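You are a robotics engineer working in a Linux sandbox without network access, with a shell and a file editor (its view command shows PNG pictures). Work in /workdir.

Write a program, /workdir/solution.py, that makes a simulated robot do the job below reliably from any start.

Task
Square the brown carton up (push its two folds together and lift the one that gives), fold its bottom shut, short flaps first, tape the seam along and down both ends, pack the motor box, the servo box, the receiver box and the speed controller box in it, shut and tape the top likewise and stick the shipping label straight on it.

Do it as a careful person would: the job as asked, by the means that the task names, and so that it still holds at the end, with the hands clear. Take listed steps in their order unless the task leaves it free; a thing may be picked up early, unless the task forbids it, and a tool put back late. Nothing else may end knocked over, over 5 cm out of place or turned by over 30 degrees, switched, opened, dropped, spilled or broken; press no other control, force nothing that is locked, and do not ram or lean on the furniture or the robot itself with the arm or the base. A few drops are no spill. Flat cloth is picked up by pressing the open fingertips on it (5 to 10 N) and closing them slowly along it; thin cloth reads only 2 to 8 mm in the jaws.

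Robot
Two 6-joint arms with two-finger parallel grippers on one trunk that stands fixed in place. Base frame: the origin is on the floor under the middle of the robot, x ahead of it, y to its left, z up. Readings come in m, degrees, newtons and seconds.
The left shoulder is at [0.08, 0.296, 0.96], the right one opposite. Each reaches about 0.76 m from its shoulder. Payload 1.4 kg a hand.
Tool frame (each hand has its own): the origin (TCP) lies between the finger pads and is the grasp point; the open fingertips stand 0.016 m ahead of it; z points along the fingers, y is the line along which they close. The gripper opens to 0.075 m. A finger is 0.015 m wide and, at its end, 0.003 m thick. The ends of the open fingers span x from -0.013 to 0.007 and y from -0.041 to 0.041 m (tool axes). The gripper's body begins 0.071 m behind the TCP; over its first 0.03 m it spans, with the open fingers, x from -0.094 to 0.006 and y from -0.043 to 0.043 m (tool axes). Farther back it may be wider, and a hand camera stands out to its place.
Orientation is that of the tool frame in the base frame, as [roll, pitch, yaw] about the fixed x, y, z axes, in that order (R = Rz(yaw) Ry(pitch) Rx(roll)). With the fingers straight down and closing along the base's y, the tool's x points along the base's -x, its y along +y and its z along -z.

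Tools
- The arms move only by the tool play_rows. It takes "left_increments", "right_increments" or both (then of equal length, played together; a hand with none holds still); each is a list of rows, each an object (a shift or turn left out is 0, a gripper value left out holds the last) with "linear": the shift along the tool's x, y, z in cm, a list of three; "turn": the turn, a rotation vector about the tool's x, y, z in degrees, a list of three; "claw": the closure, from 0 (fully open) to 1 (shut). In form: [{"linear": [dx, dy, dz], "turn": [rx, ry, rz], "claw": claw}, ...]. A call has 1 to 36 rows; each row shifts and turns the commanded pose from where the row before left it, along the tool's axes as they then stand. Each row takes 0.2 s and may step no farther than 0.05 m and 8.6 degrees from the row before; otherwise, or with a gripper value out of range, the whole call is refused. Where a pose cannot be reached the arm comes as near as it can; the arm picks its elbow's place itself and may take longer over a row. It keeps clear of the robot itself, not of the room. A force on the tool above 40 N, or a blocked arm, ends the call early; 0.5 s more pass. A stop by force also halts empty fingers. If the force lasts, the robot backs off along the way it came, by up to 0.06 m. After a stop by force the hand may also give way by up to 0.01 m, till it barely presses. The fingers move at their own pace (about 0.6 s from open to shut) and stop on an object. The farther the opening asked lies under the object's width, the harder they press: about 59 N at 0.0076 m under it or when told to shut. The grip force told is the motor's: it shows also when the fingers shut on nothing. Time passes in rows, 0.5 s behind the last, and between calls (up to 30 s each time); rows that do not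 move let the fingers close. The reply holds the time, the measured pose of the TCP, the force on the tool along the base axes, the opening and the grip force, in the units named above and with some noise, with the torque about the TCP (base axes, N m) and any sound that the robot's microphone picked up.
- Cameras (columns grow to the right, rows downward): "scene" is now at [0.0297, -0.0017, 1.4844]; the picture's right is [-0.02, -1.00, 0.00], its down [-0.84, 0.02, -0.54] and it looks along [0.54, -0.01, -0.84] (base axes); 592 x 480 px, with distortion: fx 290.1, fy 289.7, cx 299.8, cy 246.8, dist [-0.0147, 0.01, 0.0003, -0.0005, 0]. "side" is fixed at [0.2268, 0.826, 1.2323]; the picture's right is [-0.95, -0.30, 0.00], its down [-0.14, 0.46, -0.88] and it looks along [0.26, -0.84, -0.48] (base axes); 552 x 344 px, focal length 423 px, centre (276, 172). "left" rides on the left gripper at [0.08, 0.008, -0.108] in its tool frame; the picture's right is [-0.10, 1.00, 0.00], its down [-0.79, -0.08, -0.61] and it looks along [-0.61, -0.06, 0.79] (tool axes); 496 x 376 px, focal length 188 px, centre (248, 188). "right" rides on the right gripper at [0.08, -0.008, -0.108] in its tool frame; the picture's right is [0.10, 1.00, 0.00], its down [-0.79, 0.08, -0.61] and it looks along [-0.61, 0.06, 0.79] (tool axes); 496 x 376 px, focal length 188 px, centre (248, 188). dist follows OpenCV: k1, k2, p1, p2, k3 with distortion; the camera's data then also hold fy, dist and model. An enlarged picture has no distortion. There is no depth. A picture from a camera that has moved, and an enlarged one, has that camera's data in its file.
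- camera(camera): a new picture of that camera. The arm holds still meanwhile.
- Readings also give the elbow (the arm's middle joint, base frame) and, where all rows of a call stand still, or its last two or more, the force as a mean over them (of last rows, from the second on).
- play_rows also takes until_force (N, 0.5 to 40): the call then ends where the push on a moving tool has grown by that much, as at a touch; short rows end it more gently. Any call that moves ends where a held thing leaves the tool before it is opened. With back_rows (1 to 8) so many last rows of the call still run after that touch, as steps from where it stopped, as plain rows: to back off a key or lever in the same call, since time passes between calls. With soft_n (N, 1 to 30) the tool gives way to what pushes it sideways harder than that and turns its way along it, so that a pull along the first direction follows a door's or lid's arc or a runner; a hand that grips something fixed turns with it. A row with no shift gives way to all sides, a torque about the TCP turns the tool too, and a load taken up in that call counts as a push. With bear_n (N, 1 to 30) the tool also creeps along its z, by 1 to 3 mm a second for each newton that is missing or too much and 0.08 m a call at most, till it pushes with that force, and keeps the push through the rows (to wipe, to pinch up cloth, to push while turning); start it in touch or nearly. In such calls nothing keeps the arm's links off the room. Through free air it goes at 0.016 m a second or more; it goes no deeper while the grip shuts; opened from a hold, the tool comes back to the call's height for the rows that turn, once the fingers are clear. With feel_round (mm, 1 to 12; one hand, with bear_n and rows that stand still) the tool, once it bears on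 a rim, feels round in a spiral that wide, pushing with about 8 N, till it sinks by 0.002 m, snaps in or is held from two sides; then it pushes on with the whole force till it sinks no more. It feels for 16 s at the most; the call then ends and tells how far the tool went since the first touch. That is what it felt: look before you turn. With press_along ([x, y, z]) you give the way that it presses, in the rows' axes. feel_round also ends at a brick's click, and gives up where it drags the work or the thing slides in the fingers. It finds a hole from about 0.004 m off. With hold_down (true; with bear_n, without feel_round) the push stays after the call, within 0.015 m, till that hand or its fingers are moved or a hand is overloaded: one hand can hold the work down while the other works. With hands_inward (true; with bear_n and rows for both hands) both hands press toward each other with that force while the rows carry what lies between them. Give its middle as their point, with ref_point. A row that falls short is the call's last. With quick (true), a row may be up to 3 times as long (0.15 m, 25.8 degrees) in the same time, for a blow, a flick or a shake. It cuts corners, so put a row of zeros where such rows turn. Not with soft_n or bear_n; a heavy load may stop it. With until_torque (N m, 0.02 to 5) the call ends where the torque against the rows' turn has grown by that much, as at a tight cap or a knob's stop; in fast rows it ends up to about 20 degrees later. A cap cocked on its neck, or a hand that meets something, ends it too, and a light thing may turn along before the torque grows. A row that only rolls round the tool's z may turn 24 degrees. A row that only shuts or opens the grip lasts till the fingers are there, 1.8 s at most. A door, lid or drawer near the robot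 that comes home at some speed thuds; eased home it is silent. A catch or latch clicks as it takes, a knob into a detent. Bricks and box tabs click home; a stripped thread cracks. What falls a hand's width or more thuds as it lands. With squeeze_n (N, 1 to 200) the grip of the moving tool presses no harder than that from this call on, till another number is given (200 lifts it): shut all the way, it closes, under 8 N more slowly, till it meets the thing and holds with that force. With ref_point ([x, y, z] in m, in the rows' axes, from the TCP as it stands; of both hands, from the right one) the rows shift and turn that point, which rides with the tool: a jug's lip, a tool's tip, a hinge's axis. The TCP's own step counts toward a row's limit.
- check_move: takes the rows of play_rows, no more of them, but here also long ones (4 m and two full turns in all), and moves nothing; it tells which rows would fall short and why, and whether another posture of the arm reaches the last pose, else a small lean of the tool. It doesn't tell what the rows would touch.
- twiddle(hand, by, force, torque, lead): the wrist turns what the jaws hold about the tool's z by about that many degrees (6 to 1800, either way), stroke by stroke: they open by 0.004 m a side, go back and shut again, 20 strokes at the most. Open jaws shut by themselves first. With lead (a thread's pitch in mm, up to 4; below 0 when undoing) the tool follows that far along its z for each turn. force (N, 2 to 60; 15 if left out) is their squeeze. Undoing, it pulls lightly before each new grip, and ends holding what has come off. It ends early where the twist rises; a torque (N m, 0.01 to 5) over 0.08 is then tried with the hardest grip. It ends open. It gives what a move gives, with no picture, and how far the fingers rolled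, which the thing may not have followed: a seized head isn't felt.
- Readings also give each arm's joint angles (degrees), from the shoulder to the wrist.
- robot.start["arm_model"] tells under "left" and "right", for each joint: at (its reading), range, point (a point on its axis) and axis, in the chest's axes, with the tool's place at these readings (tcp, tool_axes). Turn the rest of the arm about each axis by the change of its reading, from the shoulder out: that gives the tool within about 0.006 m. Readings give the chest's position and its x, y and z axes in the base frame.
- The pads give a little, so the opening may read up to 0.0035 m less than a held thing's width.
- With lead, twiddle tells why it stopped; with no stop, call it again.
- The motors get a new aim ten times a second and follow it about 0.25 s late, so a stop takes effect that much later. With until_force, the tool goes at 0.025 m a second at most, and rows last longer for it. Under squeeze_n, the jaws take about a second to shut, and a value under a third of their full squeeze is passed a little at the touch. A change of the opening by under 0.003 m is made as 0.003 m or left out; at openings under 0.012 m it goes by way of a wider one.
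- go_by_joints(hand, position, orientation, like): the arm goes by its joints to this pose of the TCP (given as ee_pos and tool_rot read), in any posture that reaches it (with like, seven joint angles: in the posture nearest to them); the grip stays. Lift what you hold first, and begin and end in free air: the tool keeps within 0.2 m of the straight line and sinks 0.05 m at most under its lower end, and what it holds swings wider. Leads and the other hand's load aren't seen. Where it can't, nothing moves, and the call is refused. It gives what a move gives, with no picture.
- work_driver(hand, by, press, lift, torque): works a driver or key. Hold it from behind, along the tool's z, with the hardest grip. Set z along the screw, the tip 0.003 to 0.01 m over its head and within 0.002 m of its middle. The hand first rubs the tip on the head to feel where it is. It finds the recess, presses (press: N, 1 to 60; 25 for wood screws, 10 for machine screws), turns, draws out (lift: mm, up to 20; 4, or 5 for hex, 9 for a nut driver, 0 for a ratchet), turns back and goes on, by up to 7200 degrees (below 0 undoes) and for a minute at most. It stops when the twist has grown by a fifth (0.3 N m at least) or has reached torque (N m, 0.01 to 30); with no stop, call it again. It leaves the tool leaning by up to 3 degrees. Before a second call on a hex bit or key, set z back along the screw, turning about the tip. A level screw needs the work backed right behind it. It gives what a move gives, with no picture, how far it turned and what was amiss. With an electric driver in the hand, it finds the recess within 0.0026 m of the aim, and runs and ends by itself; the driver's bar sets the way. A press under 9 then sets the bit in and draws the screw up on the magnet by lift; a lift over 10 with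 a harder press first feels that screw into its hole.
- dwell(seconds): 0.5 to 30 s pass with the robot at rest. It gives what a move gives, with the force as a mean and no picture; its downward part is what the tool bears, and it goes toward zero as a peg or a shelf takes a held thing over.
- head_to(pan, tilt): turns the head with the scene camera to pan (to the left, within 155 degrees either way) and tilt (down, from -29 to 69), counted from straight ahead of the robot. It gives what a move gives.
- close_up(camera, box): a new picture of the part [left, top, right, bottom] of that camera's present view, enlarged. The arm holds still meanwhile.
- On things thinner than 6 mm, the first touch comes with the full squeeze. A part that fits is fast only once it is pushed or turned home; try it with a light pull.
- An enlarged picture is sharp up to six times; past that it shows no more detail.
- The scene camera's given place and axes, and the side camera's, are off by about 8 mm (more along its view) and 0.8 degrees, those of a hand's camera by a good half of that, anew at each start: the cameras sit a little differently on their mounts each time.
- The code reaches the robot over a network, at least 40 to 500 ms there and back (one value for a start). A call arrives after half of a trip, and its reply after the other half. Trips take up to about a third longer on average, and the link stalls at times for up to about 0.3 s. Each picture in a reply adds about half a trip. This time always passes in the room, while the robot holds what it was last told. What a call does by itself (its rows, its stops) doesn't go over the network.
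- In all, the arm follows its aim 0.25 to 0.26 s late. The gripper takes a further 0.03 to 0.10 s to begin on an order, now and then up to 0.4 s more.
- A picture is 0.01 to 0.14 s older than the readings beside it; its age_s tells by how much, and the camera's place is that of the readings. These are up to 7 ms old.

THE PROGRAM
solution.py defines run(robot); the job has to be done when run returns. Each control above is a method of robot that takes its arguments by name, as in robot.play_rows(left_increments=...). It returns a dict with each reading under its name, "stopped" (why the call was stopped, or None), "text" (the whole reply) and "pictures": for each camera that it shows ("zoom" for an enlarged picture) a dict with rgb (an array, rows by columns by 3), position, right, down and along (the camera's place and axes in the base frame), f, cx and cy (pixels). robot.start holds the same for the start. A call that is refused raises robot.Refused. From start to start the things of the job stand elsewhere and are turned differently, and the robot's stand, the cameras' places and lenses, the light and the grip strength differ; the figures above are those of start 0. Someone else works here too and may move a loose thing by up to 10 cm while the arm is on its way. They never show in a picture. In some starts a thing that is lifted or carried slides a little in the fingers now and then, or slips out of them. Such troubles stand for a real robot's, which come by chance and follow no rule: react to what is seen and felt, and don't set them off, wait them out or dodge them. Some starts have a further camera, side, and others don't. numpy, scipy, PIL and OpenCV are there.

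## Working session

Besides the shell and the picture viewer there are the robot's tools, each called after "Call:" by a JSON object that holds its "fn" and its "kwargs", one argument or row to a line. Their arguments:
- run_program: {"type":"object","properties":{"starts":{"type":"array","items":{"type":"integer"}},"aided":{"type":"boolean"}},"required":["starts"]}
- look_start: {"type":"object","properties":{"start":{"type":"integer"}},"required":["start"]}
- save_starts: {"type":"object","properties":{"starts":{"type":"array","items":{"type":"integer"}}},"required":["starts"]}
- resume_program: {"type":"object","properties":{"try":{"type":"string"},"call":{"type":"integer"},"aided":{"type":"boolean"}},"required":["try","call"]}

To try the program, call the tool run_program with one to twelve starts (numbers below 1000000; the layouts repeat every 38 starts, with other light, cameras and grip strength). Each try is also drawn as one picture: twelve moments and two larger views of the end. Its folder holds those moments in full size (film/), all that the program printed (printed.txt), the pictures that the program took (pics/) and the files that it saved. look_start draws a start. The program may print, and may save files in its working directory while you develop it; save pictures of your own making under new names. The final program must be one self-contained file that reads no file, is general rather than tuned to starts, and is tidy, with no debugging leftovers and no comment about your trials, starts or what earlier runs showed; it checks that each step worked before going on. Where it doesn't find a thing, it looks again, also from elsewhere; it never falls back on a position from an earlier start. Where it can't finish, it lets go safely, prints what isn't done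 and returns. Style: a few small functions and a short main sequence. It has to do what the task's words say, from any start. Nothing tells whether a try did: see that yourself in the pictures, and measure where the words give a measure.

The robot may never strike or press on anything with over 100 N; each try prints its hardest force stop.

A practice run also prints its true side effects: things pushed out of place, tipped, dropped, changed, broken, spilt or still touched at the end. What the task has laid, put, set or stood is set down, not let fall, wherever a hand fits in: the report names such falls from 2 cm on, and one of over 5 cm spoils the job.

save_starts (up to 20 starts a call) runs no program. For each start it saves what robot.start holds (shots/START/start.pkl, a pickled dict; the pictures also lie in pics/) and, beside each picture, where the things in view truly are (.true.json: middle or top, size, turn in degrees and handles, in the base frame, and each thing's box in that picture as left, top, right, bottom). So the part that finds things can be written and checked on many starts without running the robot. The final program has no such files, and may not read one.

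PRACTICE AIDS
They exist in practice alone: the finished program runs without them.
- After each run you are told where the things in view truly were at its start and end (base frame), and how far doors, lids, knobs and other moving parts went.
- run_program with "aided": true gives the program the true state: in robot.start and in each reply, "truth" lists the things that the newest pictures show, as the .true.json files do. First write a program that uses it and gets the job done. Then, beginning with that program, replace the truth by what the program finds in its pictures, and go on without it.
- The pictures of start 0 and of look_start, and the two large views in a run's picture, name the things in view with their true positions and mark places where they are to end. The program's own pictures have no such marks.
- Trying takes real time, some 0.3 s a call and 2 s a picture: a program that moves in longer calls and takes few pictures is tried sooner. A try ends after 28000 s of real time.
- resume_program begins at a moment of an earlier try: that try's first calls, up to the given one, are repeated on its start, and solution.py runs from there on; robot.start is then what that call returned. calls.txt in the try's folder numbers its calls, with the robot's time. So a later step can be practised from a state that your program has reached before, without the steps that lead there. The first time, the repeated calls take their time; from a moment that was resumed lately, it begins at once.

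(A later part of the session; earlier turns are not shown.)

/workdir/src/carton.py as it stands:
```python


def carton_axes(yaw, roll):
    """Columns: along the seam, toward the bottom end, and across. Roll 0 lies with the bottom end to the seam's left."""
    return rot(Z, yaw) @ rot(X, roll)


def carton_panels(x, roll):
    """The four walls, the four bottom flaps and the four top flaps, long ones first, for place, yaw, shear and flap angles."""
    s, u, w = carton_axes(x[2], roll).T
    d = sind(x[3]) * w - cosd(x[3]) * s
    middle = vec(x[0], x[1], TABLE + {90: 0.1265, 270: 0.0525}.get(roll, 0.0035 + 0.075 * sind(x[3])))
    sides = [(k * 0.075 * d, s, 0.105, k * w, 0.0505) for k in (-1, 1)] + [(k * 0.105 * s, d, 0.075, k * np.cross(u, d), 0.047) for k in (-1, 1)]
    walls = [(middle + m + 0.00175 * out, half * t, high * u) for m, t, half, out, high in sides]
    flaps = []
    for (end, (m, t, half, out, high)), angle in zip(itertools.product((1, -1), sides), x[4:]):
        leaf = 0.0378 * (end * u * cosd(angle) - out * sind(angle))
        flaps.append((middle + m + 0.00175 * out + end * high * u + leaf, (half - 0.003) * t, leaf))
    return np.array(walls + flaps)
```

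View /workdir/runs/090_start15/film.png

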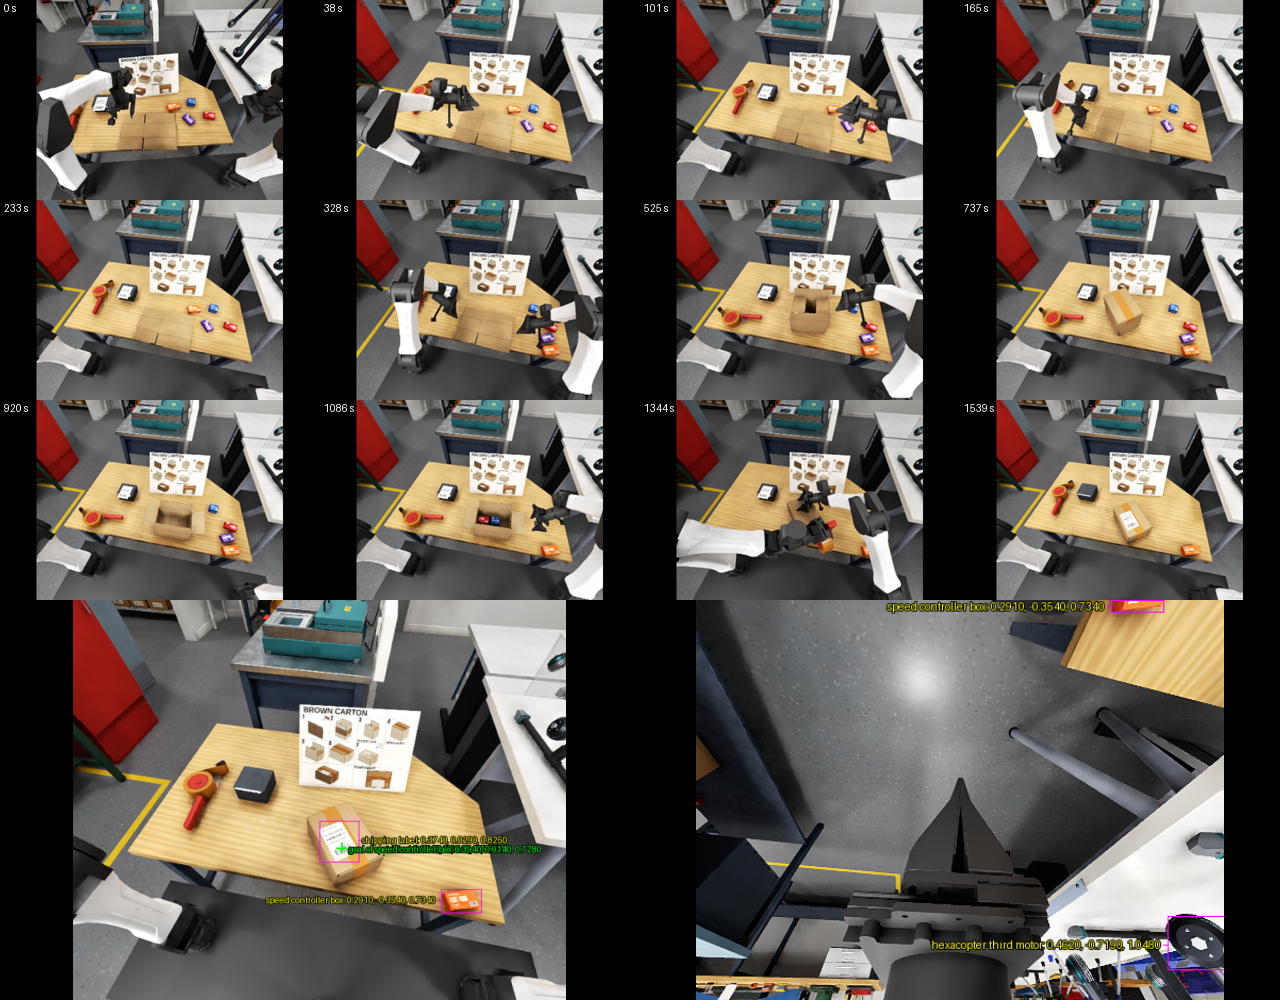

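```bash
cd /workdir && wc -l src/* && cat build.sh && cat src/base.py src/body.py
```

```text
   149 src/base.py
    77 src/body.py
   187 src/boxes.py
    19 src/carton.py
    76 src/dev.py
   119 src/dev_old.py
   269 src/fold.py
    95 src/harness.py
    78 src/label.py
   195 src/look.py
   183 src/rig.py
   266 src/see.py
     3 src/steps.py
   296 src/tape.py
    75 src/vision0.py
  2087 total
#!/bin/sh
# build.sh [python line for the harness]
cd /workdir; cat src/base.py src/body.py src/see.py src/carton.py src/rig.py src/look.py src/boxes.py src/fold.py src/tape.py src/label.py src/steps.py src/harness.py > solution.py; echo "$1" >> solution.py; python3 -m py_compile solution.py; date
import copy
import functools
import itertools

import numpy as np
import cv2
from scipy.optimize import least_squares, minimize
from scipy.spatial import cKDTree
from scipy.spatial.distance import cdist
from scipy.spatial.transform import Rotation, Slerp

TABLE = 0.72
HANDS = ("left", "right")
OTHER = {"left": "right", "right": "left"}
SIDE = {"left": 1.0, "right": -1.0}
X, Y, Z = np.eye(3)
DOWN = np.diag([-1.0, 1.0, -1.0])
CUBE = np.array([(i, j, k) for i in (-1, 1) for j in (-1, 1) for k in (-1, 1)], float)
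# name: half sizes, and the hue, its spread and the least saturation of the colour
BOXES = {"motor box": ((0.028, 0.026, 0.019), (221, 22, 0.3)),
         "servo box": ((0.0375, 0.0225, 0.015), (358, 13, 0.45)),
         "receiver box": ((0.040, 0.024, 0.012), (280, 35, 0.25)),
         "speed controller box": ((0.045, 0.025, 0.014), (21, 10, 0.64))}
# where each box goes in the carton (across and along), and how far from its middle it is held
SLOTS = {"speed controller box": (-0.031, 0.052, -0.016), "servo box": (0.031, 0.06, -0.017),
         "receiver box": (-0.031, -0.049, 0.027), "motor box": (0.031, -0.021, 0.011)}
LABEL = np.array([0.057, 0.038, 0.0])
FEEDER_TOP = 0.795
# the height of the upper long flaps' hinges, bottom up (roll 90) and upright (270)
HINGE = {90: 0.897, 270: 0.823}
E0, G0 = 0.02, 0.06
# the tape gun, in axes at its roller: x from the handle to the roller, y toward the roll
HUB_PLACE = np.array([-0.105, 0.061, 0.0])
GUN_BLOCKS = np.array([((-0.105, 0.061, 0), (0.062, 0.062, 0.03)), ((-0.225, 0.033, 0), (0.062, 0.0105, 0.016)), ((-0.02, 0.02, 0), (0.04, 0.045, 0.03))])
GUN_BALLS = np.array([(0, 0, z, 0.014) for z in (-0.015, 0, 0.015)] + [(-0.04, 0.02, 0, 0.029)] + [(x, 0.033, 0, 0.02) for x in (-0.18, -0.22, -0.25, -0.28)]
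                     + [(-0.105 + 0.035 * np.cos(t), 0.061 + 0.035 * np.sin(t), 0, 0.029) for t in np.arange(0, 6.2, 0.785)])
OPEN = 0.075
TIP = np.array([0.0005, 0.0, 0.0155])
FINGER = np.array([(x, y, z) for xs, thick, z in (((-0.0048, 0.0058), 0.0021, 0.015), ((-0.0267, 0.006), 0.0066, -0.01))
                   for x in xs for y in (0.0004, 0.0004 + thick)])
STIFFNESS = np.array([350.0, 400, 350, 14, 14, 12])
FLEX = np.array([0, -0.055, -0.008, -0.5, 0, 0])
JOINT_LOW = np.array([-148.0, -88, 22, -88, 2, -118])
JOINT_HIGH = np.array([173.0, 118, 175, 88, 178, 118])
CAMERA_DOUBT = np.array([0.6, 0.6, 0.6, 6, 6, 6])
ARM_DOUBT = np.array([0.7, 0.7, 0.7, 2.5, 2.5, 2.5, 8, 8, 8])
# a usual working posture, and how far the tool then lies from its reading, in millimetres
USUAL, USUAL_SHIFT = np.array([14.0, 43, 92, 45, 90, 14]), np.array([2.0, 0, -1])
# postures: out of the head camera's way, and those in which the fingertips stand out against the table
AWAY = np.array([-85.0, 0, 95, 80, 90, 0])
SHOWN = [(2, 44, 91, 38, 39, 53), (15, 57, 70, 75, 54, 14), (35, 34, 65, 72, 68, 1), (2, 47, 91, 54, 17, 7),
         (14, -13, 145, -6, 33, -61), (4, 6, 139, -16, 31, 41), (-1, 14, 149, -34, 23, 55), (14, 45, 71, 64, 83, 89),
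         (79, 44, 83, 16, 168, -41), (75, 65, 62, 9, 157, -47), (59, 58, 109, -67, 143, -106), (71, 21, 139, -8, 163, -81)]


class Trouble(Exception):
    """A step could not be done."""


def sind(degrees):
    return np.sin(np.radians(degrees))


def cosd(degrees):
    return np.cos(np.radians(degrees))


def vec(*a):
    return np.array(a, float)


def unit(v):
    return np.asarray(v, float) / np.linalg.norm(v)


def rot(axis, degrees):
    return Rotation.from_rotvec(np.multiply.outer(np.radians(degrees), unit(axis))).as_matrix()


def turn_of(R):
    return Rotation.from_matrix(R).as_rotvec(degrees=True)


def heading(v):
    return np.degrees(np.arctan2(v[1], v[0]))


def wrap(a, period=360.0):
    return (a + period / 2) % period - period / 2


def frame(z, x=None, y=None):
    """Tool orientation with the fingers along z and its x (or y) axis as near as possible to the one given."""
    z = unit(z)
    if x is None:
        x = np.cross(y, z)
    x = unit(x - (x @ z) * z)
    return np.column_stack([x, np.cross(z, x), z])


def leaning(toward, tilt, roll):
    """Tool orientation with the fingers down and the wrist tilted toward a compass direction."""
    return rot(rot(Z, toward) @ Y, tilt) @ rot(Z, roll) @ DOWN


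def joints_for(hand, p, R):
    """The six joint angles for a tool pose; the arm is stretched out when it is too far."""
    s = SIDE[hand]
    w = p - 0.1663 * R[:, 2] - 0.044 * R[:, 0] - vec(0.06, 0.3 * s, 0.96)
    pan = np.degrees(np.arctan2(w[1], w[0]))
    local = rot(Z, -pan) @ R
    swing = np.degrees(np.arcsin(np.clip(local[1, 2], -1, 1)))
    pitch = np.arctan2(-local[2, 2], local[0, 2])
    rest = (rot(Y, np.degrees(pitch)) @ rot(Z, swing)).T @ local
    roll = np.degrees(np.arctan2(rest[2, 1], rest[1, 1]))
    r, h = np.hypot(w[0], w[1]) - 0.02 - 0.074 * np.cos(pitch), w[2] + 0.074 * np.sin(pitch)
    upper, fore = 0.264, np.hypot(0.245, 0.06)
    bend = np.arccos(np.clip((r * r + h * h - upper ** 2 - fore ** 2) / (2 * upper * fore), -1, 1))
    shoulder = np.degrees(np.arctan2(r, h) - np.arctan2(fore * np.sin(bend), upper + fore * np.cos(bend)))
    elbow = np.degrees(bend + np.arctan2(0.06, 0.245))
    return vec(-s * pan, shoulder, elbow, np.degrees(pitch) - shoulder - elbow + 90, 90 + s * swing, -s * roll)


def margin(q):
    """Degrees left to the nearest limit of a joint."""
    return min((q - JOINT_LOW).min(), (JOINT_HIGH - q).min())


def leeway(postures):
    """The reach that the arm has left, a degree to a joint's limit counting as 4 mm."""
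    return min(0.004 * margin(postures), 0.516 * (cosd(4) - cosd((postures[:, 2].min() - 13.8) / 2)))


def links(hand, q):
    """Origins and axes of the upper arm, the forearm, the wrist link and the tool, for one or many postures."""
    s, q = SIDE[hand], np.transpose(q)
    plane = rot(Z, -s * q[0])
    upper = plane @ rot(Y, q[1])
    fore = upper @ rot(Y, q[2] - 90)
    link = fore @ rot(Y, q[3])
    R = link @ rot(Z, s * (q[4] - 90)) @ rot(Y, 90) @ rot(Z, -s * q[5])
    elbow = vec(0.06, 0.3 * s, 0.96) + plane @ (0.02 * X) + upper @ (0.264 * Z)
    knuckle = elbow + fore @ vec(0.245, 0, 0.06)
    wrist = knuckle + link @ (0.074 * X)
    return (elbow, upper), (knuckle, fore), (wrist, link), (wrist + R @ vec(0.044, 0, 0.1663), R)


def pose_at(hand, q):
    return links(hand, q)[-1]


LEVEL = np.eye(3)
TABLE_BLOCK = vec(0.6, 0.1, 0.36), LEVEL, vec(0.5, 0.8, 0.36)
FIXED = [(vec(0.04, 0, 0.5), LEVEL, vec(0.123, 0.44, 0.358)), (vec(-0.06, 0, 1.2), LEVEL, vec(0.04, 0.04, 0.4)),
         (vec(0.045, 0.3, 0.9), LEVEL, vec(0.062, 0.062, 0.052)), (vec(0.045, -0.3, 0.9), LEVEL, vec(0.062, 0.062, 0.052)),
         (vec(0.75, -0.8, 1.0), LEVEL, vec(0.3, 0.24, 0.5)), (vec(1.1, 0, 1.0), LEVEL, vec(0.2, 1.0, 0.5))]
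UNKNOWN = [(vec(0.6, 0.1, 0.38), LEVEL, vec(0.45, 0.8, 0.385)), (vec(0.6, 0.5, 0.4), LEVEL, vec(0.28, 0.3, 0.4)),
           (vec(0.8, 0.05, 0.85), LEVEL, vec(0.18, 0.4, 0.13))]


def arm_balls(hand, q, gap=0.0, load=()):
    """The arm in one or many postures as balls (x, y, z, radius), fingers first, with what it holds last."""
    tool = [(-0.003, y * (gap / 2 + 0.002), 0.010, 0.006) for y in (-1, 1)]
    tool += [(x, y * (gap / 2 + 0.003), z, 0.010) for y in (-1, 1)
             for x, z in ((-0.005, -0.008), (-0.004, -0.03), (-0.024, -0.03), (-0.004, -0.055), (-0.03, -0.055), (-0.052, -0.055))]
    tool += [(x, y, -0.086, 0.017) for x in (-0.011, -0.044, -0.077) for y in (-0.028, 0, 0.028)]
    tool += [(-0.044, 0, z, 0.033) for z in (-0.115, -0.14, -0.166)]
    tool += [(0.02, 0, -0.125, 0.008), (0.05, 0, -0.122, 0.008), (0.088, 0, -0.118, 0.02)]
    wrist = [(0, 0, 0.062, 0.038), (-0.04, 0, 0.045, 0.035), (-0.074, 0, 0, 0.045)]
    fore = [(-t, 0, 0, 0.04) for t in (0.05, 0.1, 0.15, 0.2)]
    upper = [(0, 0, 0, 0.05), (0, 0, -0.08, 0.045)]
    frames = links(hand, np.atleast_2d(q))
    balls = []
    for k, local in ((3, tool), (2, wrist), (1, fore), (0, upper), (3, load)):
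        (p, R), local = frames[k], np.reshape(local, (-1, 4))
        middles = p[:, None] + local[:, :3] @ R.transpose(0, 2, 1)
        balls.append(np.concatenate([middles, np.broadcast_to(local[:, 3:], middles.shape[:2] + (1,))], axis=2))
    return np.concatenate(balls, axis=1)


def clearance(balls, blocks, others=None):
    """For each posture, the least distance from its balls to any block (middle, axes, half sizes) or other ball."""
    least = np.ones(balls.shape[:-1])
    for middle, axes, half in blocks:
        out = np.abs((balls[..., :3] - middle) @ axes) - half
        least = np.minimum(least, np.linalg.norm(np.maximum(out, 0), axis=-1) + np.minimum(out.max(axis=-1), 0))
    if others is not None:
        apart = cdist(balls[..., :3].reshape(-1, 3), others[:, :3]) - others[:, 3]
        least = np.minimum(least, apart.min(axis=1).reshape(least.shape))
    return (least - balls[..., 3]).min(axis=-1)


def stride(a, b, step=2.0):
    return np.linspace(a, b, int(np.abs(b - a).max() / step) + 2)


def find_route(start, goal, room, keep=0.025):
    """Postures from start to goal, joined by straight lines in the joints, along which room(postures) stays clear."""
    ends = np.array([start, goal])
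    tight = np.minimum(room(ends) - 0.002, keep)

    def free(a, b):
        way = stride(a, b)
        need = np.min([t + 0.0008 * np.abs(way - end).max(axis=1) for t, end in zip(tight, ends)], axis=0)
        return (room(way) >= np.minimum(need, keep)).all()
    if free(start, goal):
        return [start, goal]
    dice = np.random.default_rng(0)
    trees = [[start]], [[goal]]
    for turn in range(1500):
        grown, other = trees[turn % 2], trees[1 - turn % 2]
        aim = np.clip(start + (goal - start) * dice.uniform() + dice.normal(0, 15 + turn / 25, 6), JOINT_LOW + 8, JOINT_HIGH - 8)
        way = min(grown, key=lambda w: np.linalg.norm(w[-1] - aim))
        aim = way[-1] + (aim - way[-1]) * min(1, 30 / np.linalg.norm(aim - way[-1]))
        if not free(way[-1], aim):
            continue
        grown.append(way + [aim])
        back = min(other, key=lambda w: np.linalg.norm(w[-1] - aim))
        if free(aim, back[-1]):
            way = (way + [aim] + back[::-1])[::1 - 2 * (turn % 2)]
            short, k = [start], 0
            while k < len(way) - 1:
                k = next(j for j in range(len(way) - 1, k, -1) if j == k + 1 or free(way[k], way[j]))
                short.append(way[k])
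            return short
    raise Trouble("no free way for the arm")
```

```bash
cd /workdir && cat src/see.py src/carton.py
```

```text
def project(pic, points):
    d = np.atleast_2d(points) - pic["position"]
    return np.stack([d @ pic["right"], d @ pic["down"]], axis=-1) * pic["f"] / np.maximum(d @ pic["along"], 1e-3)[..., None] + (pic["cx"], pic["cy"])


def cast(pic, pixels, height, normal=Z):
    """Where the rays through pixels meet a plane."""
    uv = (np.atleast_2d(pixels) - (pic["cx"], pic["cy"])) / pic["f"]
    rays = pic["along"] + uv[:, :1] * pic["right"] + uv[:, 1:] * pic["down"]
    return pic["position"] + rays * ((height - pic["position"] @ normal) / (rays @ normal))[:, None]


def pixel_size(pic, place):
    return (place - pic["position"]) @ pic["along"] / pic["f"]


def frame_round(pic, place, half):
    """The part of a picture (left, top, right, bottom) that shows this much to each side of a place."""
    size, middle = vec(*pic["rgb"].shape[1::-1]), project(pic, place)[0]
    reach = half / pixel_size(pic, place) * vec(1, 0.85)
    return np.r_[np.clip(middle - reach, 0, size - 16), np.clip(middle + reach, 16, size)].astype(int)


def cropped(pic, place, half):
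    left, top, right, bottom = frame_round(pic, place, half)
    return dict(pic, cx=pic["cx"] - left, cy=pic["cy"] - top, **{key: pic[key][top:bottom, left:right] for key in ("rgb", "shown")})


def colours(rgb):
    """Hue in degrees, saturation and brightness."""
    return np.moveaxis(cv2.cvtColor(cv2.GaussianBlur(rgb.astype(np.float32) / 255, (0, 0), 0.7), cv2.COLOR_RGB2HSV), -1, 0)


def cleaned(mask, close, cut):
    mask = cv2.morphologyEx(mask.astype(np.uint8), cv2.MORPH_CLOSE, cv2.getStructuringElement(cv2.MORPH_ELLIPSE, (int(close) | 1,) * 2))
    return cv2.morphologyEx(mask, cv2.MORPH_OPEN, cv2.getStructuringElement(cv2.MORPH_ELLIPSE, (int(cut) | 1,) * 2))


def outlines(mask, least):
    """Convex outlines of a mask's patches of at least so many pixels, the largest first."""
    found = sorted(cv2.findContours(mask, cv2.RETR_EXTERNAL, cv2.CHAIN_APPROX_SIMPLE)[0], key=cv2.contourArea, reverse=True)
    return [cv2.convexHull(c)[:, 0] + 0.5 for c in found[:5] if cv2.contourArea(c) > least]


def whole(pic, outline):
    """Whether a patch stays clear of the picture's borders."""
    return outline.min() > 2 and (outline.max(axis=0) < vec(*pic["shown"].shape[::-1]) - 2).all()


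def coloured(pic, hue, spread, least):
    h, s, v = colours(pic["rgb"])
    return cleaned(cleaned((np.abs(wrap(h - hue)) < spread) & (s > least) & (v > 0.1), 1, 3), 5, 3)


def covered(pic, corners):
    """The mask of what the hull of these corners covers."""
    return cv2.fillConvexPoly(np.zeros_like(pic["shown"]), cv2.convexHull(np.int32(16 * (corners - 0.5))), 1, cv2.LINE_8, 4) * pic["shown"]


def overlap(pic, panels, outline):
    """How well a convex thing's panels and a patch's outline cover each other, from 0 to 1."""
    corners = np.concatenate([panels[:, 0] + i * panels[:, 1] + j * panels[:, 2] for i in (-1, 1) for j in (-1, 1)])
    thing, patch = covered(pic, project(pic, corners)), covered(pic, outline)
    return (thing & patch).sum() / max((thing | patch).sum(), 1)


class Edges:
    """A picture's edges by direction, to which things made of flat panels (middle and two half sides) are fitted."""

    def __init__(self, pic, place):
        self.pic, mm = pic, 0.001 / pixel_size(pic, place)

        def blurred(image, width):
            return cv2.GaussianBlur(image, (0, 0), max(width * mm, 0.6))
        logs = np.log(blurred(pic["rgb"].astype(np.float32), 0.9) + 15) @ np.float32([(0, 0, 1.5), (1, -2, -1.5), (0, 2, 0)])
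        down, right = np.gradient((logs - blurred(logs, 4)) * np.float32(mm), axis=(0, 1))
        a, b = (down * down - right * right).sum(axis=2), (2 * down * right).sum(axis=2)
        scale = cv2.dilate(np.hypot(a, b), np.ones((int(5 * mm) | 1,) * 2)) + E0 ** 2
        lines = [np.float32(np.maximum(a * cosd(2 * t) - b * sind(2 * t), 0) / scale) for t in range(0, 180, 15)]
        shown = cv2.erode(pic["shown"], np.ones((3, 3)))
        self.maps = [np.array([(np.hypot(1, width) * (blurred(m, width) - blurred(m, 9)) - G0) * shown for m in lines], np.float32) for width in (3.2, 1.7, 0.8)]

    def samples(self, panels, step=0.01):
        """Points on the panels' visible edges, and the piece of edge that each stands for."""
        middles, u, v = np.moveaxis(panels, 1, 0)
        starts, sides = np.concatenate([middles - u - v, middles - u + v] + [middles - u - v, middles + u - v]), 2 * np.concatenate([u, u, v, v])
        counts = np.ceil(np.linalg.norm(sides, axis=1) / step - 1e-6).astype(int)
        pieces = np.repeat(sides / counts[:, None], counts, axis=0)
        points = np.repeat(starts, counts, axis=0) + pieces * np.concatenate([np.arange(n) + 0.5 for n in counts])[:, None]
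        normals, rays = np.cross(u, v), self.pic["position"] - points
        rays /= np.linalg.norm(rays, axis=1)[:, None]
        depth = ((middles * normals).sum(axis=1) - points @ normals.T) / (rays @ normals.T + 1e-12)
        inside = [np.abs(points @ w.T + depth * (rays @ w.T) - (middles * w).sum(axis=1)) < (w * w).sum(axis=1) for w in (u, v)]
        seen = ~((depth > 0.0015) & inside[0] & inside[1]).any(axis=1)
        return points[seen], pieces[seen]

    def strokes(self, points, pieces, level):
        """The direction class and the length in the picture of each piece, shared among pieces that cover each other."""
        uv, size = project(self.pic, points), pixel_size(self.pic, points.mean(axis=0))
        run = (project(self.pic, points + pieces) - uv) @ (1, 1j) + 1e-6
        pairs = cKDTree(uv).query_pairs(np.abs(run).max(), output_type="ndarray")
        i, j = np.vstack([pairs, pairs[:, ::-1]]).T
        apart = (uv[i] - uv[j]) @ (1, 1j) * np.abs(run[j]) / run[j]
        cover = np.exp(-(apart.imag * size / (0.005, 0.0035, 0.003)[level]) ** 2) * np.maximum(1 - np.abs(apart.real / run[j]), 0) * np.cos(np.angle(run[i] / run[j])) ** 16
        return np.rint(np.angle(run, deg=True) / 15).astype(int) % 12, np.abs(run) * size / (1 + np.bincount(i, cover, len(run)))

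    def support(self, points, pieces, level, shifts):
        """The length of edge that the picture bears out, less what it does not, for each shift."""
        way, lengths = self.strokes(points, pieces, level)
        u, v = np.moveaxis(project(self.pic, points + shifts[:, None]).astype(int), -1, 0)
        maps = self.maps[level]
        inside = (u >= 0) & (u < maps.shape[2]) & (v >= 0) & (v < maps.shape[1])
        return (maps[way, v * inside, u * inside] * inside) @ lengths

    def slide(self, shape, x, reach, step, yaws, level):
        """Poses near x (place, yaw, further values) with their support, the best first."""
        line = np.arange(-int(reach / step), int(reach / step) + 1) * step
        shifts = np.stack(np.meshgrid(line, line, 0), axis=-1).reshape(-1, 3)
        found = []
        for yaw in yaws:
            turned = np.r_[x[:2], x[2] + yaw, x[3:]]
            scores = self.support(*self.samples(shape(turned), (0.02, 0.01, 0.006)[level]), level, shifts)
            found.append((scores.max(), np.r_[x[:2] + shifts[scores.argmax(), :2], turned[2:]]))
        return sorted(found, key=lambda f: -f[0])

    def fit(self, shape, starts, reach, turn, free=()):
        """The values that fit shape(x) best, their support and its share of the edges. free: index and trial values."""
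        grain = np.degrees(0.014 / np.linalg.norm(np.ptp(self.samples(shape(starts[0]))[0], axis=0)))
        found = []
        for _, x in [best for x in starts for best in self.slide(shape, x, reach, 0.005, np.arange(-turn, turn + grain, grain), 0)[:3 - (len(starts) > 1)]]:
            for level, step in ((1, 0.0025), (1, 0.0015), (2, 0.0007)):
                for index, values in free:
                    trials = [np.r_[x[:index], value, x[index + 1:]] for value in values if step > 0.002 or abs(value - x[index]) < 13]
                    x = max((self.slide(shape, trial, 3.1 * step, step, [0], level)[0] for trial in trials), key=lambda f: f[0])[1]
                score, x = self.slide(shape, x, 3.1 * step, step, np.linspace(-1, 1, 7) * grain * step / 0.0025, level)[0]
            found.append((score, x))
        score, x = max(found, key=lambda f: f[0])
        return x, score, score / self.strokes(*self.samples(shape(x)), 2)[1].sum()


def faces(middle, axes, half):
    """A block's six panels."""
    sides = (axes * half).T
    return np.array([(middle + k * sides[i], sides[i - 1], sides[i - 2]) for i in range(3) for k in (-1, 1)])


def spot_table(pic):
    """The table's front, right and left edges, and the block that the leaning instruction card takes up."""
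    xs, ys = np.arange(0.14, 0.95, 0.004), np.arange(-0.7, 0.85, 0.004)
    uv = project(pic, np.stack(np.meshgrid(xs, ys, TABLE, indexing="ij"), axis=-1)[:, :, 0]).astype(np.float32) - 0.5
    h, s, v = colours(cv2.remap(pic["rgb"], uv, None, cv2.INTER_LINEAR))
    wood = (np.abs(h - 38) < 18) & (s > 0.22)
    light = np.median(v[wood & (v > 0.3)])
    wood = cleaned(wood & (v > 0.55 * light), 3, 9)
    front = np.median(xs[wood[:, np.abs(ys - 0.1) < 0.4].argmax(axis=0)])
    rows = wood[(xs > front + 0.02) & (xs < front + 0.25)]
    right, left = np.percentile(ys[rows.argmax(axis=1)], 40), np.percentile(ys[::-1][rows[:, ::-1].argmax(axis=1)], 60)
    paper = cleaned((s < 0.2) & (v > 0.75 * light) & (xs > front + 0.3)[:, None] & (ys > right), 3, 5)
    for outline in outlines(paper, 1500)[:1]:
        hull = np.column_stack([xs[0] + 0.004 * outline[:, 1], ys[0] + 0.004 * outline[:, 0], 0 * outline[:, 0]])
        hull = hull[np.argsort(hull[:, 1])]
        yaw = min(np.arange(-25, 26.0), key=lambda t: -(hull - hull.mean(axis=0)).dot(rot(Z, t)[:, 0]).min())
        axes = rot(Z, yaw)
        local = hull @ axes
        foot = local[local[:, 0] < local[:, 0].min() + 0.03]
        middle = axes @ vec(foot[:, 0].min() + 0.075, (foot[:, 1].min() + foot[:, 1].max()) / 2, TABLE + 0.12)
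        return (front, right, left), (middle, axes @ rot(Y, 31), vec(0.012, np.ptp(foot[:, 1]) / 2 + 0.01, 0.15))


def spot_box(pic, name, floor=TABLE):
    """A box as a block, its x axis along the longer level side, whichever face it lies on."""
    half, colour = BOXES[name]
    mask, found = coloured(pic, *colour), [(0.06, None)]
    for outline in outlines(mask, 60):
        middle = cast(pic, (outline.min(axis=0) + outline.max(axis=0)) / 2, floor + half[2])[0]
        if not whole(pic, outline) or not 0.0012 < cv2.contourArea(np.float32(outline)) * pixel_size(pic, middle) ** 2 < 0.011:
            continue
        edges = Edges(cropped(pic, middle, 0.09), middle)
        for order, doubt in (((0, 1, 2), 1), ((0, 2, 1), 0.8), ((1, 2, 0), 0.8)):
            sizes = vec(*half)[list(order)]

            def block(x):
                return vec(x[0], x[1], floor + sizes[2]), rot(Z, x[2]), sizes
            x, _, share = edges.fit(lambda x: faces(*block(x)), [vec(*middle[:2], 0)], 0.016, 90)
            found.append((doubt * share * overlap(pic, faces(*block(x)), outline), block(x)))
    return max(found, key=lambda f: f[0])[1]


def spot_label(pic, height=FEEDER_TOP):
    """The label's middle and its axes, x along its length and away from the robot."""
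    _, s, v = colours(pic["rgb"])
    paper = (s < 0.2) & (v > 0.6 * np.percentile(v * (s < 0.2), 99.7))
    mm = 0.001 / np.clip(pixel_size(pic, cast(pic, vec(*v.shape[::-1]) / 2, height)[0]), 0.0002, 0.003)

    def sheet(x):
        return np.array([(vec(x[0], x[1], height), *(rot(Z, x[2]) * LABEL).T[:2])])
    for outline in outlines(cleaned(paper, 7 * mm, 14 * mm), 3000 * mm * mm):
        rim = cast(pic, outline, height)
        if whole(pic, outline) and 0.006 < cv2.contourArea(np.float32(rim[:, :2])) < 0.011:
            middle = (rim.min(axis=0) + rim.max(axis=0)) / 2
            x = Edges(cropped(pic, middle, 0.11), middle).fit(sheet, [vec(*middle[:2], 0)], 0.016, 90)[0]
            place, axes = sheet(x)[0, 0], rot(Z, wrap(x[2], 180))
            beside = covered(pic, project(pic, place + CUBE * (0.035, 0.05, 0) @ axes.T)) > covered(pic, project(pic, place + CUBE * (0.06, 0.043, 0) @ axes.T))
            if overlap(pic, sheet(x), outline) > 0.75 and paper[beside].sum() < 0.15 * beside.sum():
                return place, axes


def spot_gun(pic):
    """The roller's place and the axes of the tape gun as it lies on its side, from its red hub and handle."""
    red = coloured(pic, 0, 13, 0.4)
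    for outline in outlines(red, 100):
        rim = np.float32(cast(pic, outline, TABLE + 0.058)[:, :2] * 1000)
        hub, radius = cv2.minEnclosingCircle(rim)
        hub = vec(hub[0] / 1000, hub[1] / 1000, TABLE + 0.029)
        spokes = cast(pic, np.argwhere(red)[:, ::-1] + 0.5, hub[2]) - hub
        handle = spokes[np.abs(np.linalg.norm(spokes, axis=1) - 0.15) < 0.022]
        if abs(radius - 35) < 4 and cv2.contourArea(rim) > 2.7 * radius ** 2 and len(handle) * pixel_size(pic, hub) ** 2 > 0.0005:
            axes = rot(Z, heading(-np.median(handle, axis=0)) - 10.8)
            return hub - axes @ HUB_PLACE, axes


def spot_handle(pic, gun):
    """The tape gun's pose from the outline of its red handle in a close picture, if that lies about where it is expected."""
    offset, half = GUN_BLOCKS[1]
    middle = gun[0] + gun[1] @ offset

    def moved(x):
        return middle + vec(x[0], x[1], 0) / 400, gun[1] @ rot(Z, x[2])

    def misfit(x, patch):
        place, axes = moved(x)
        bar = cv2.convexHull(np.float32(project(pic, place + (CUBE * half) @ axes.T)))
        common = cv2.intersectConvexConvex(bar, patch)[0]
        return -common / (cv2.contourArea(bar) + cv2.contourArea(patch) - common)
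    for outline in outlines(coloured(pic, 0, 9, 0.4), 300):
        fits = [minimize(misfit, start, (np.float32(outline),), "Nelder-Mead", options={"initial_simplex": start + 2 * np.eye(4, 3)})
                for start in 5.0 * CUBE[::2] * (1, 1, 0)]
        best = min(fits, key=lambda fit: fit.fun)
        if best.fun < -0.75 and np.abs(best.x).max() < 14:
            place, axes = moved(best.x)
            return place - axes @ offset, axes


def spot_fingertips(pic, pose, gap, reach):
    """The pixels of the two fingertips, dark against the table, within this many millimetres of where the pose has them."""
    rgb = cv2.GaussianBlur(pic["rgb"], (0, 0), 0.8).astype(np.float32)
    dark = np.clip((200 - 3 * rgb.max(axis=2) + 2 * rgb.min(axis=2)) / 80, 0, 1)
    mm = 0.001 / pixel_size(pic, pose[0])
    r, n, slack = int(20 * mm), int(reach * mm), int(2.5 * mm)
    tips, scores = [], []
    for side in (-1, 1):
        uv = project(pic, pose[0] + ((FINGER + gap / 2 * Y) * (1, side, 1)) @ pose[1].T)
        tip = uv[:4].mean(axis=0)
        shape = cv2.fillConvexPoly(np.zeros((2 * r + 1,) * 2, np.uint8), cv2.convexHull(np.int32(16 * (uv - tip + r))), 255, cv2.LINE_AA, 4)
        near = np.exp(-(np.hypot(*np.mgrid[-r:r + 1, -r:r + 1]) / 0.7 / np.linalg.norm(uv[4:].mean(axis=0) - tip)) ** 4)
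        rim = np.float32((shape - cv2.GaussianBlur(np.float32(shape), (0, 0), 1.5 * mm)) * near)
        rim /= np.where(rim > 0, rim[rim > 0].sum(), -rim[rim < 0].sum())
        scores.append(cv2.matchTemplate(cv2.getRectSubPix(dark, (2 * (r + n) + 1,) * 2, tuple(tip - 0.5)), rim, cv2.TM_CCORR))
        tips.append(tip)
    grid = np.stack(np.meshgrid(*[np.arange(-n, n + 1)] * 2), axis=-1)
    both = grid.reshape(-1, 2)[sum(cv2.dilate(score, np.ones((2 * slack + 1,) * 2)) for score in scores).argmax()]
    scores = [score * (np.abs(grid - both).max(axis=-1) <= slack) for score in scores]
    if min(score.max() for score in scores) > 0.45:
        return np.array([tip + np.average(grid, (0, 1), np.maximum(score - 0.93 * score.max(), 0)) for tip, score in zip(tips, scores)])


def carton_axes(yaw, roll):
    """Columns: along the seam, toward the bottom end, and across. Roll 0 lies with the bottom end to the seam's left."""
    return rot(Z, yaw) @ rot(X, roll)


def carton_panels(x, roll):
    """The four walls, the four bottom flaps and the four top flaps, long ones first, for place, yaw, shear and flap angles."""
    s, u, w = carton_axes(x[2], roll).T
    d = sind(x[3]) * w - cosd(x[3]) * s
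    middle = vec(x[0], x[1], TABLE + {90: 0.1265, 270: 0.0525}.get(roll, 0.0035 + 0.075 * sind(x[3])))
    sides = [(k * 0.075 * d, s, 0.105, k * w, 0.0505) for k in (-1, 1)] + [(k * 0.105 * s, d, 0.075, k * np.cross(u, d), 0.047) for k in (-1, 1)]
    walls = [(middle + m + 0.00175 * out, half * t, high * u) for m, t, half, out, high in sides]
    flaps = []
    for (end, (m, t, half, out, high)), angle in zip(itertools.product((1, -1), sides), x[4:]):
        leaf = 0.0378 * (end * u * cosd(angle) - out * sind(angle))
        flaps.append((middle + m + 0.00175 * out + end * high * u + leaf, (half - 0.003) * t, leaf))
    return np.array(walls + flaps)
```

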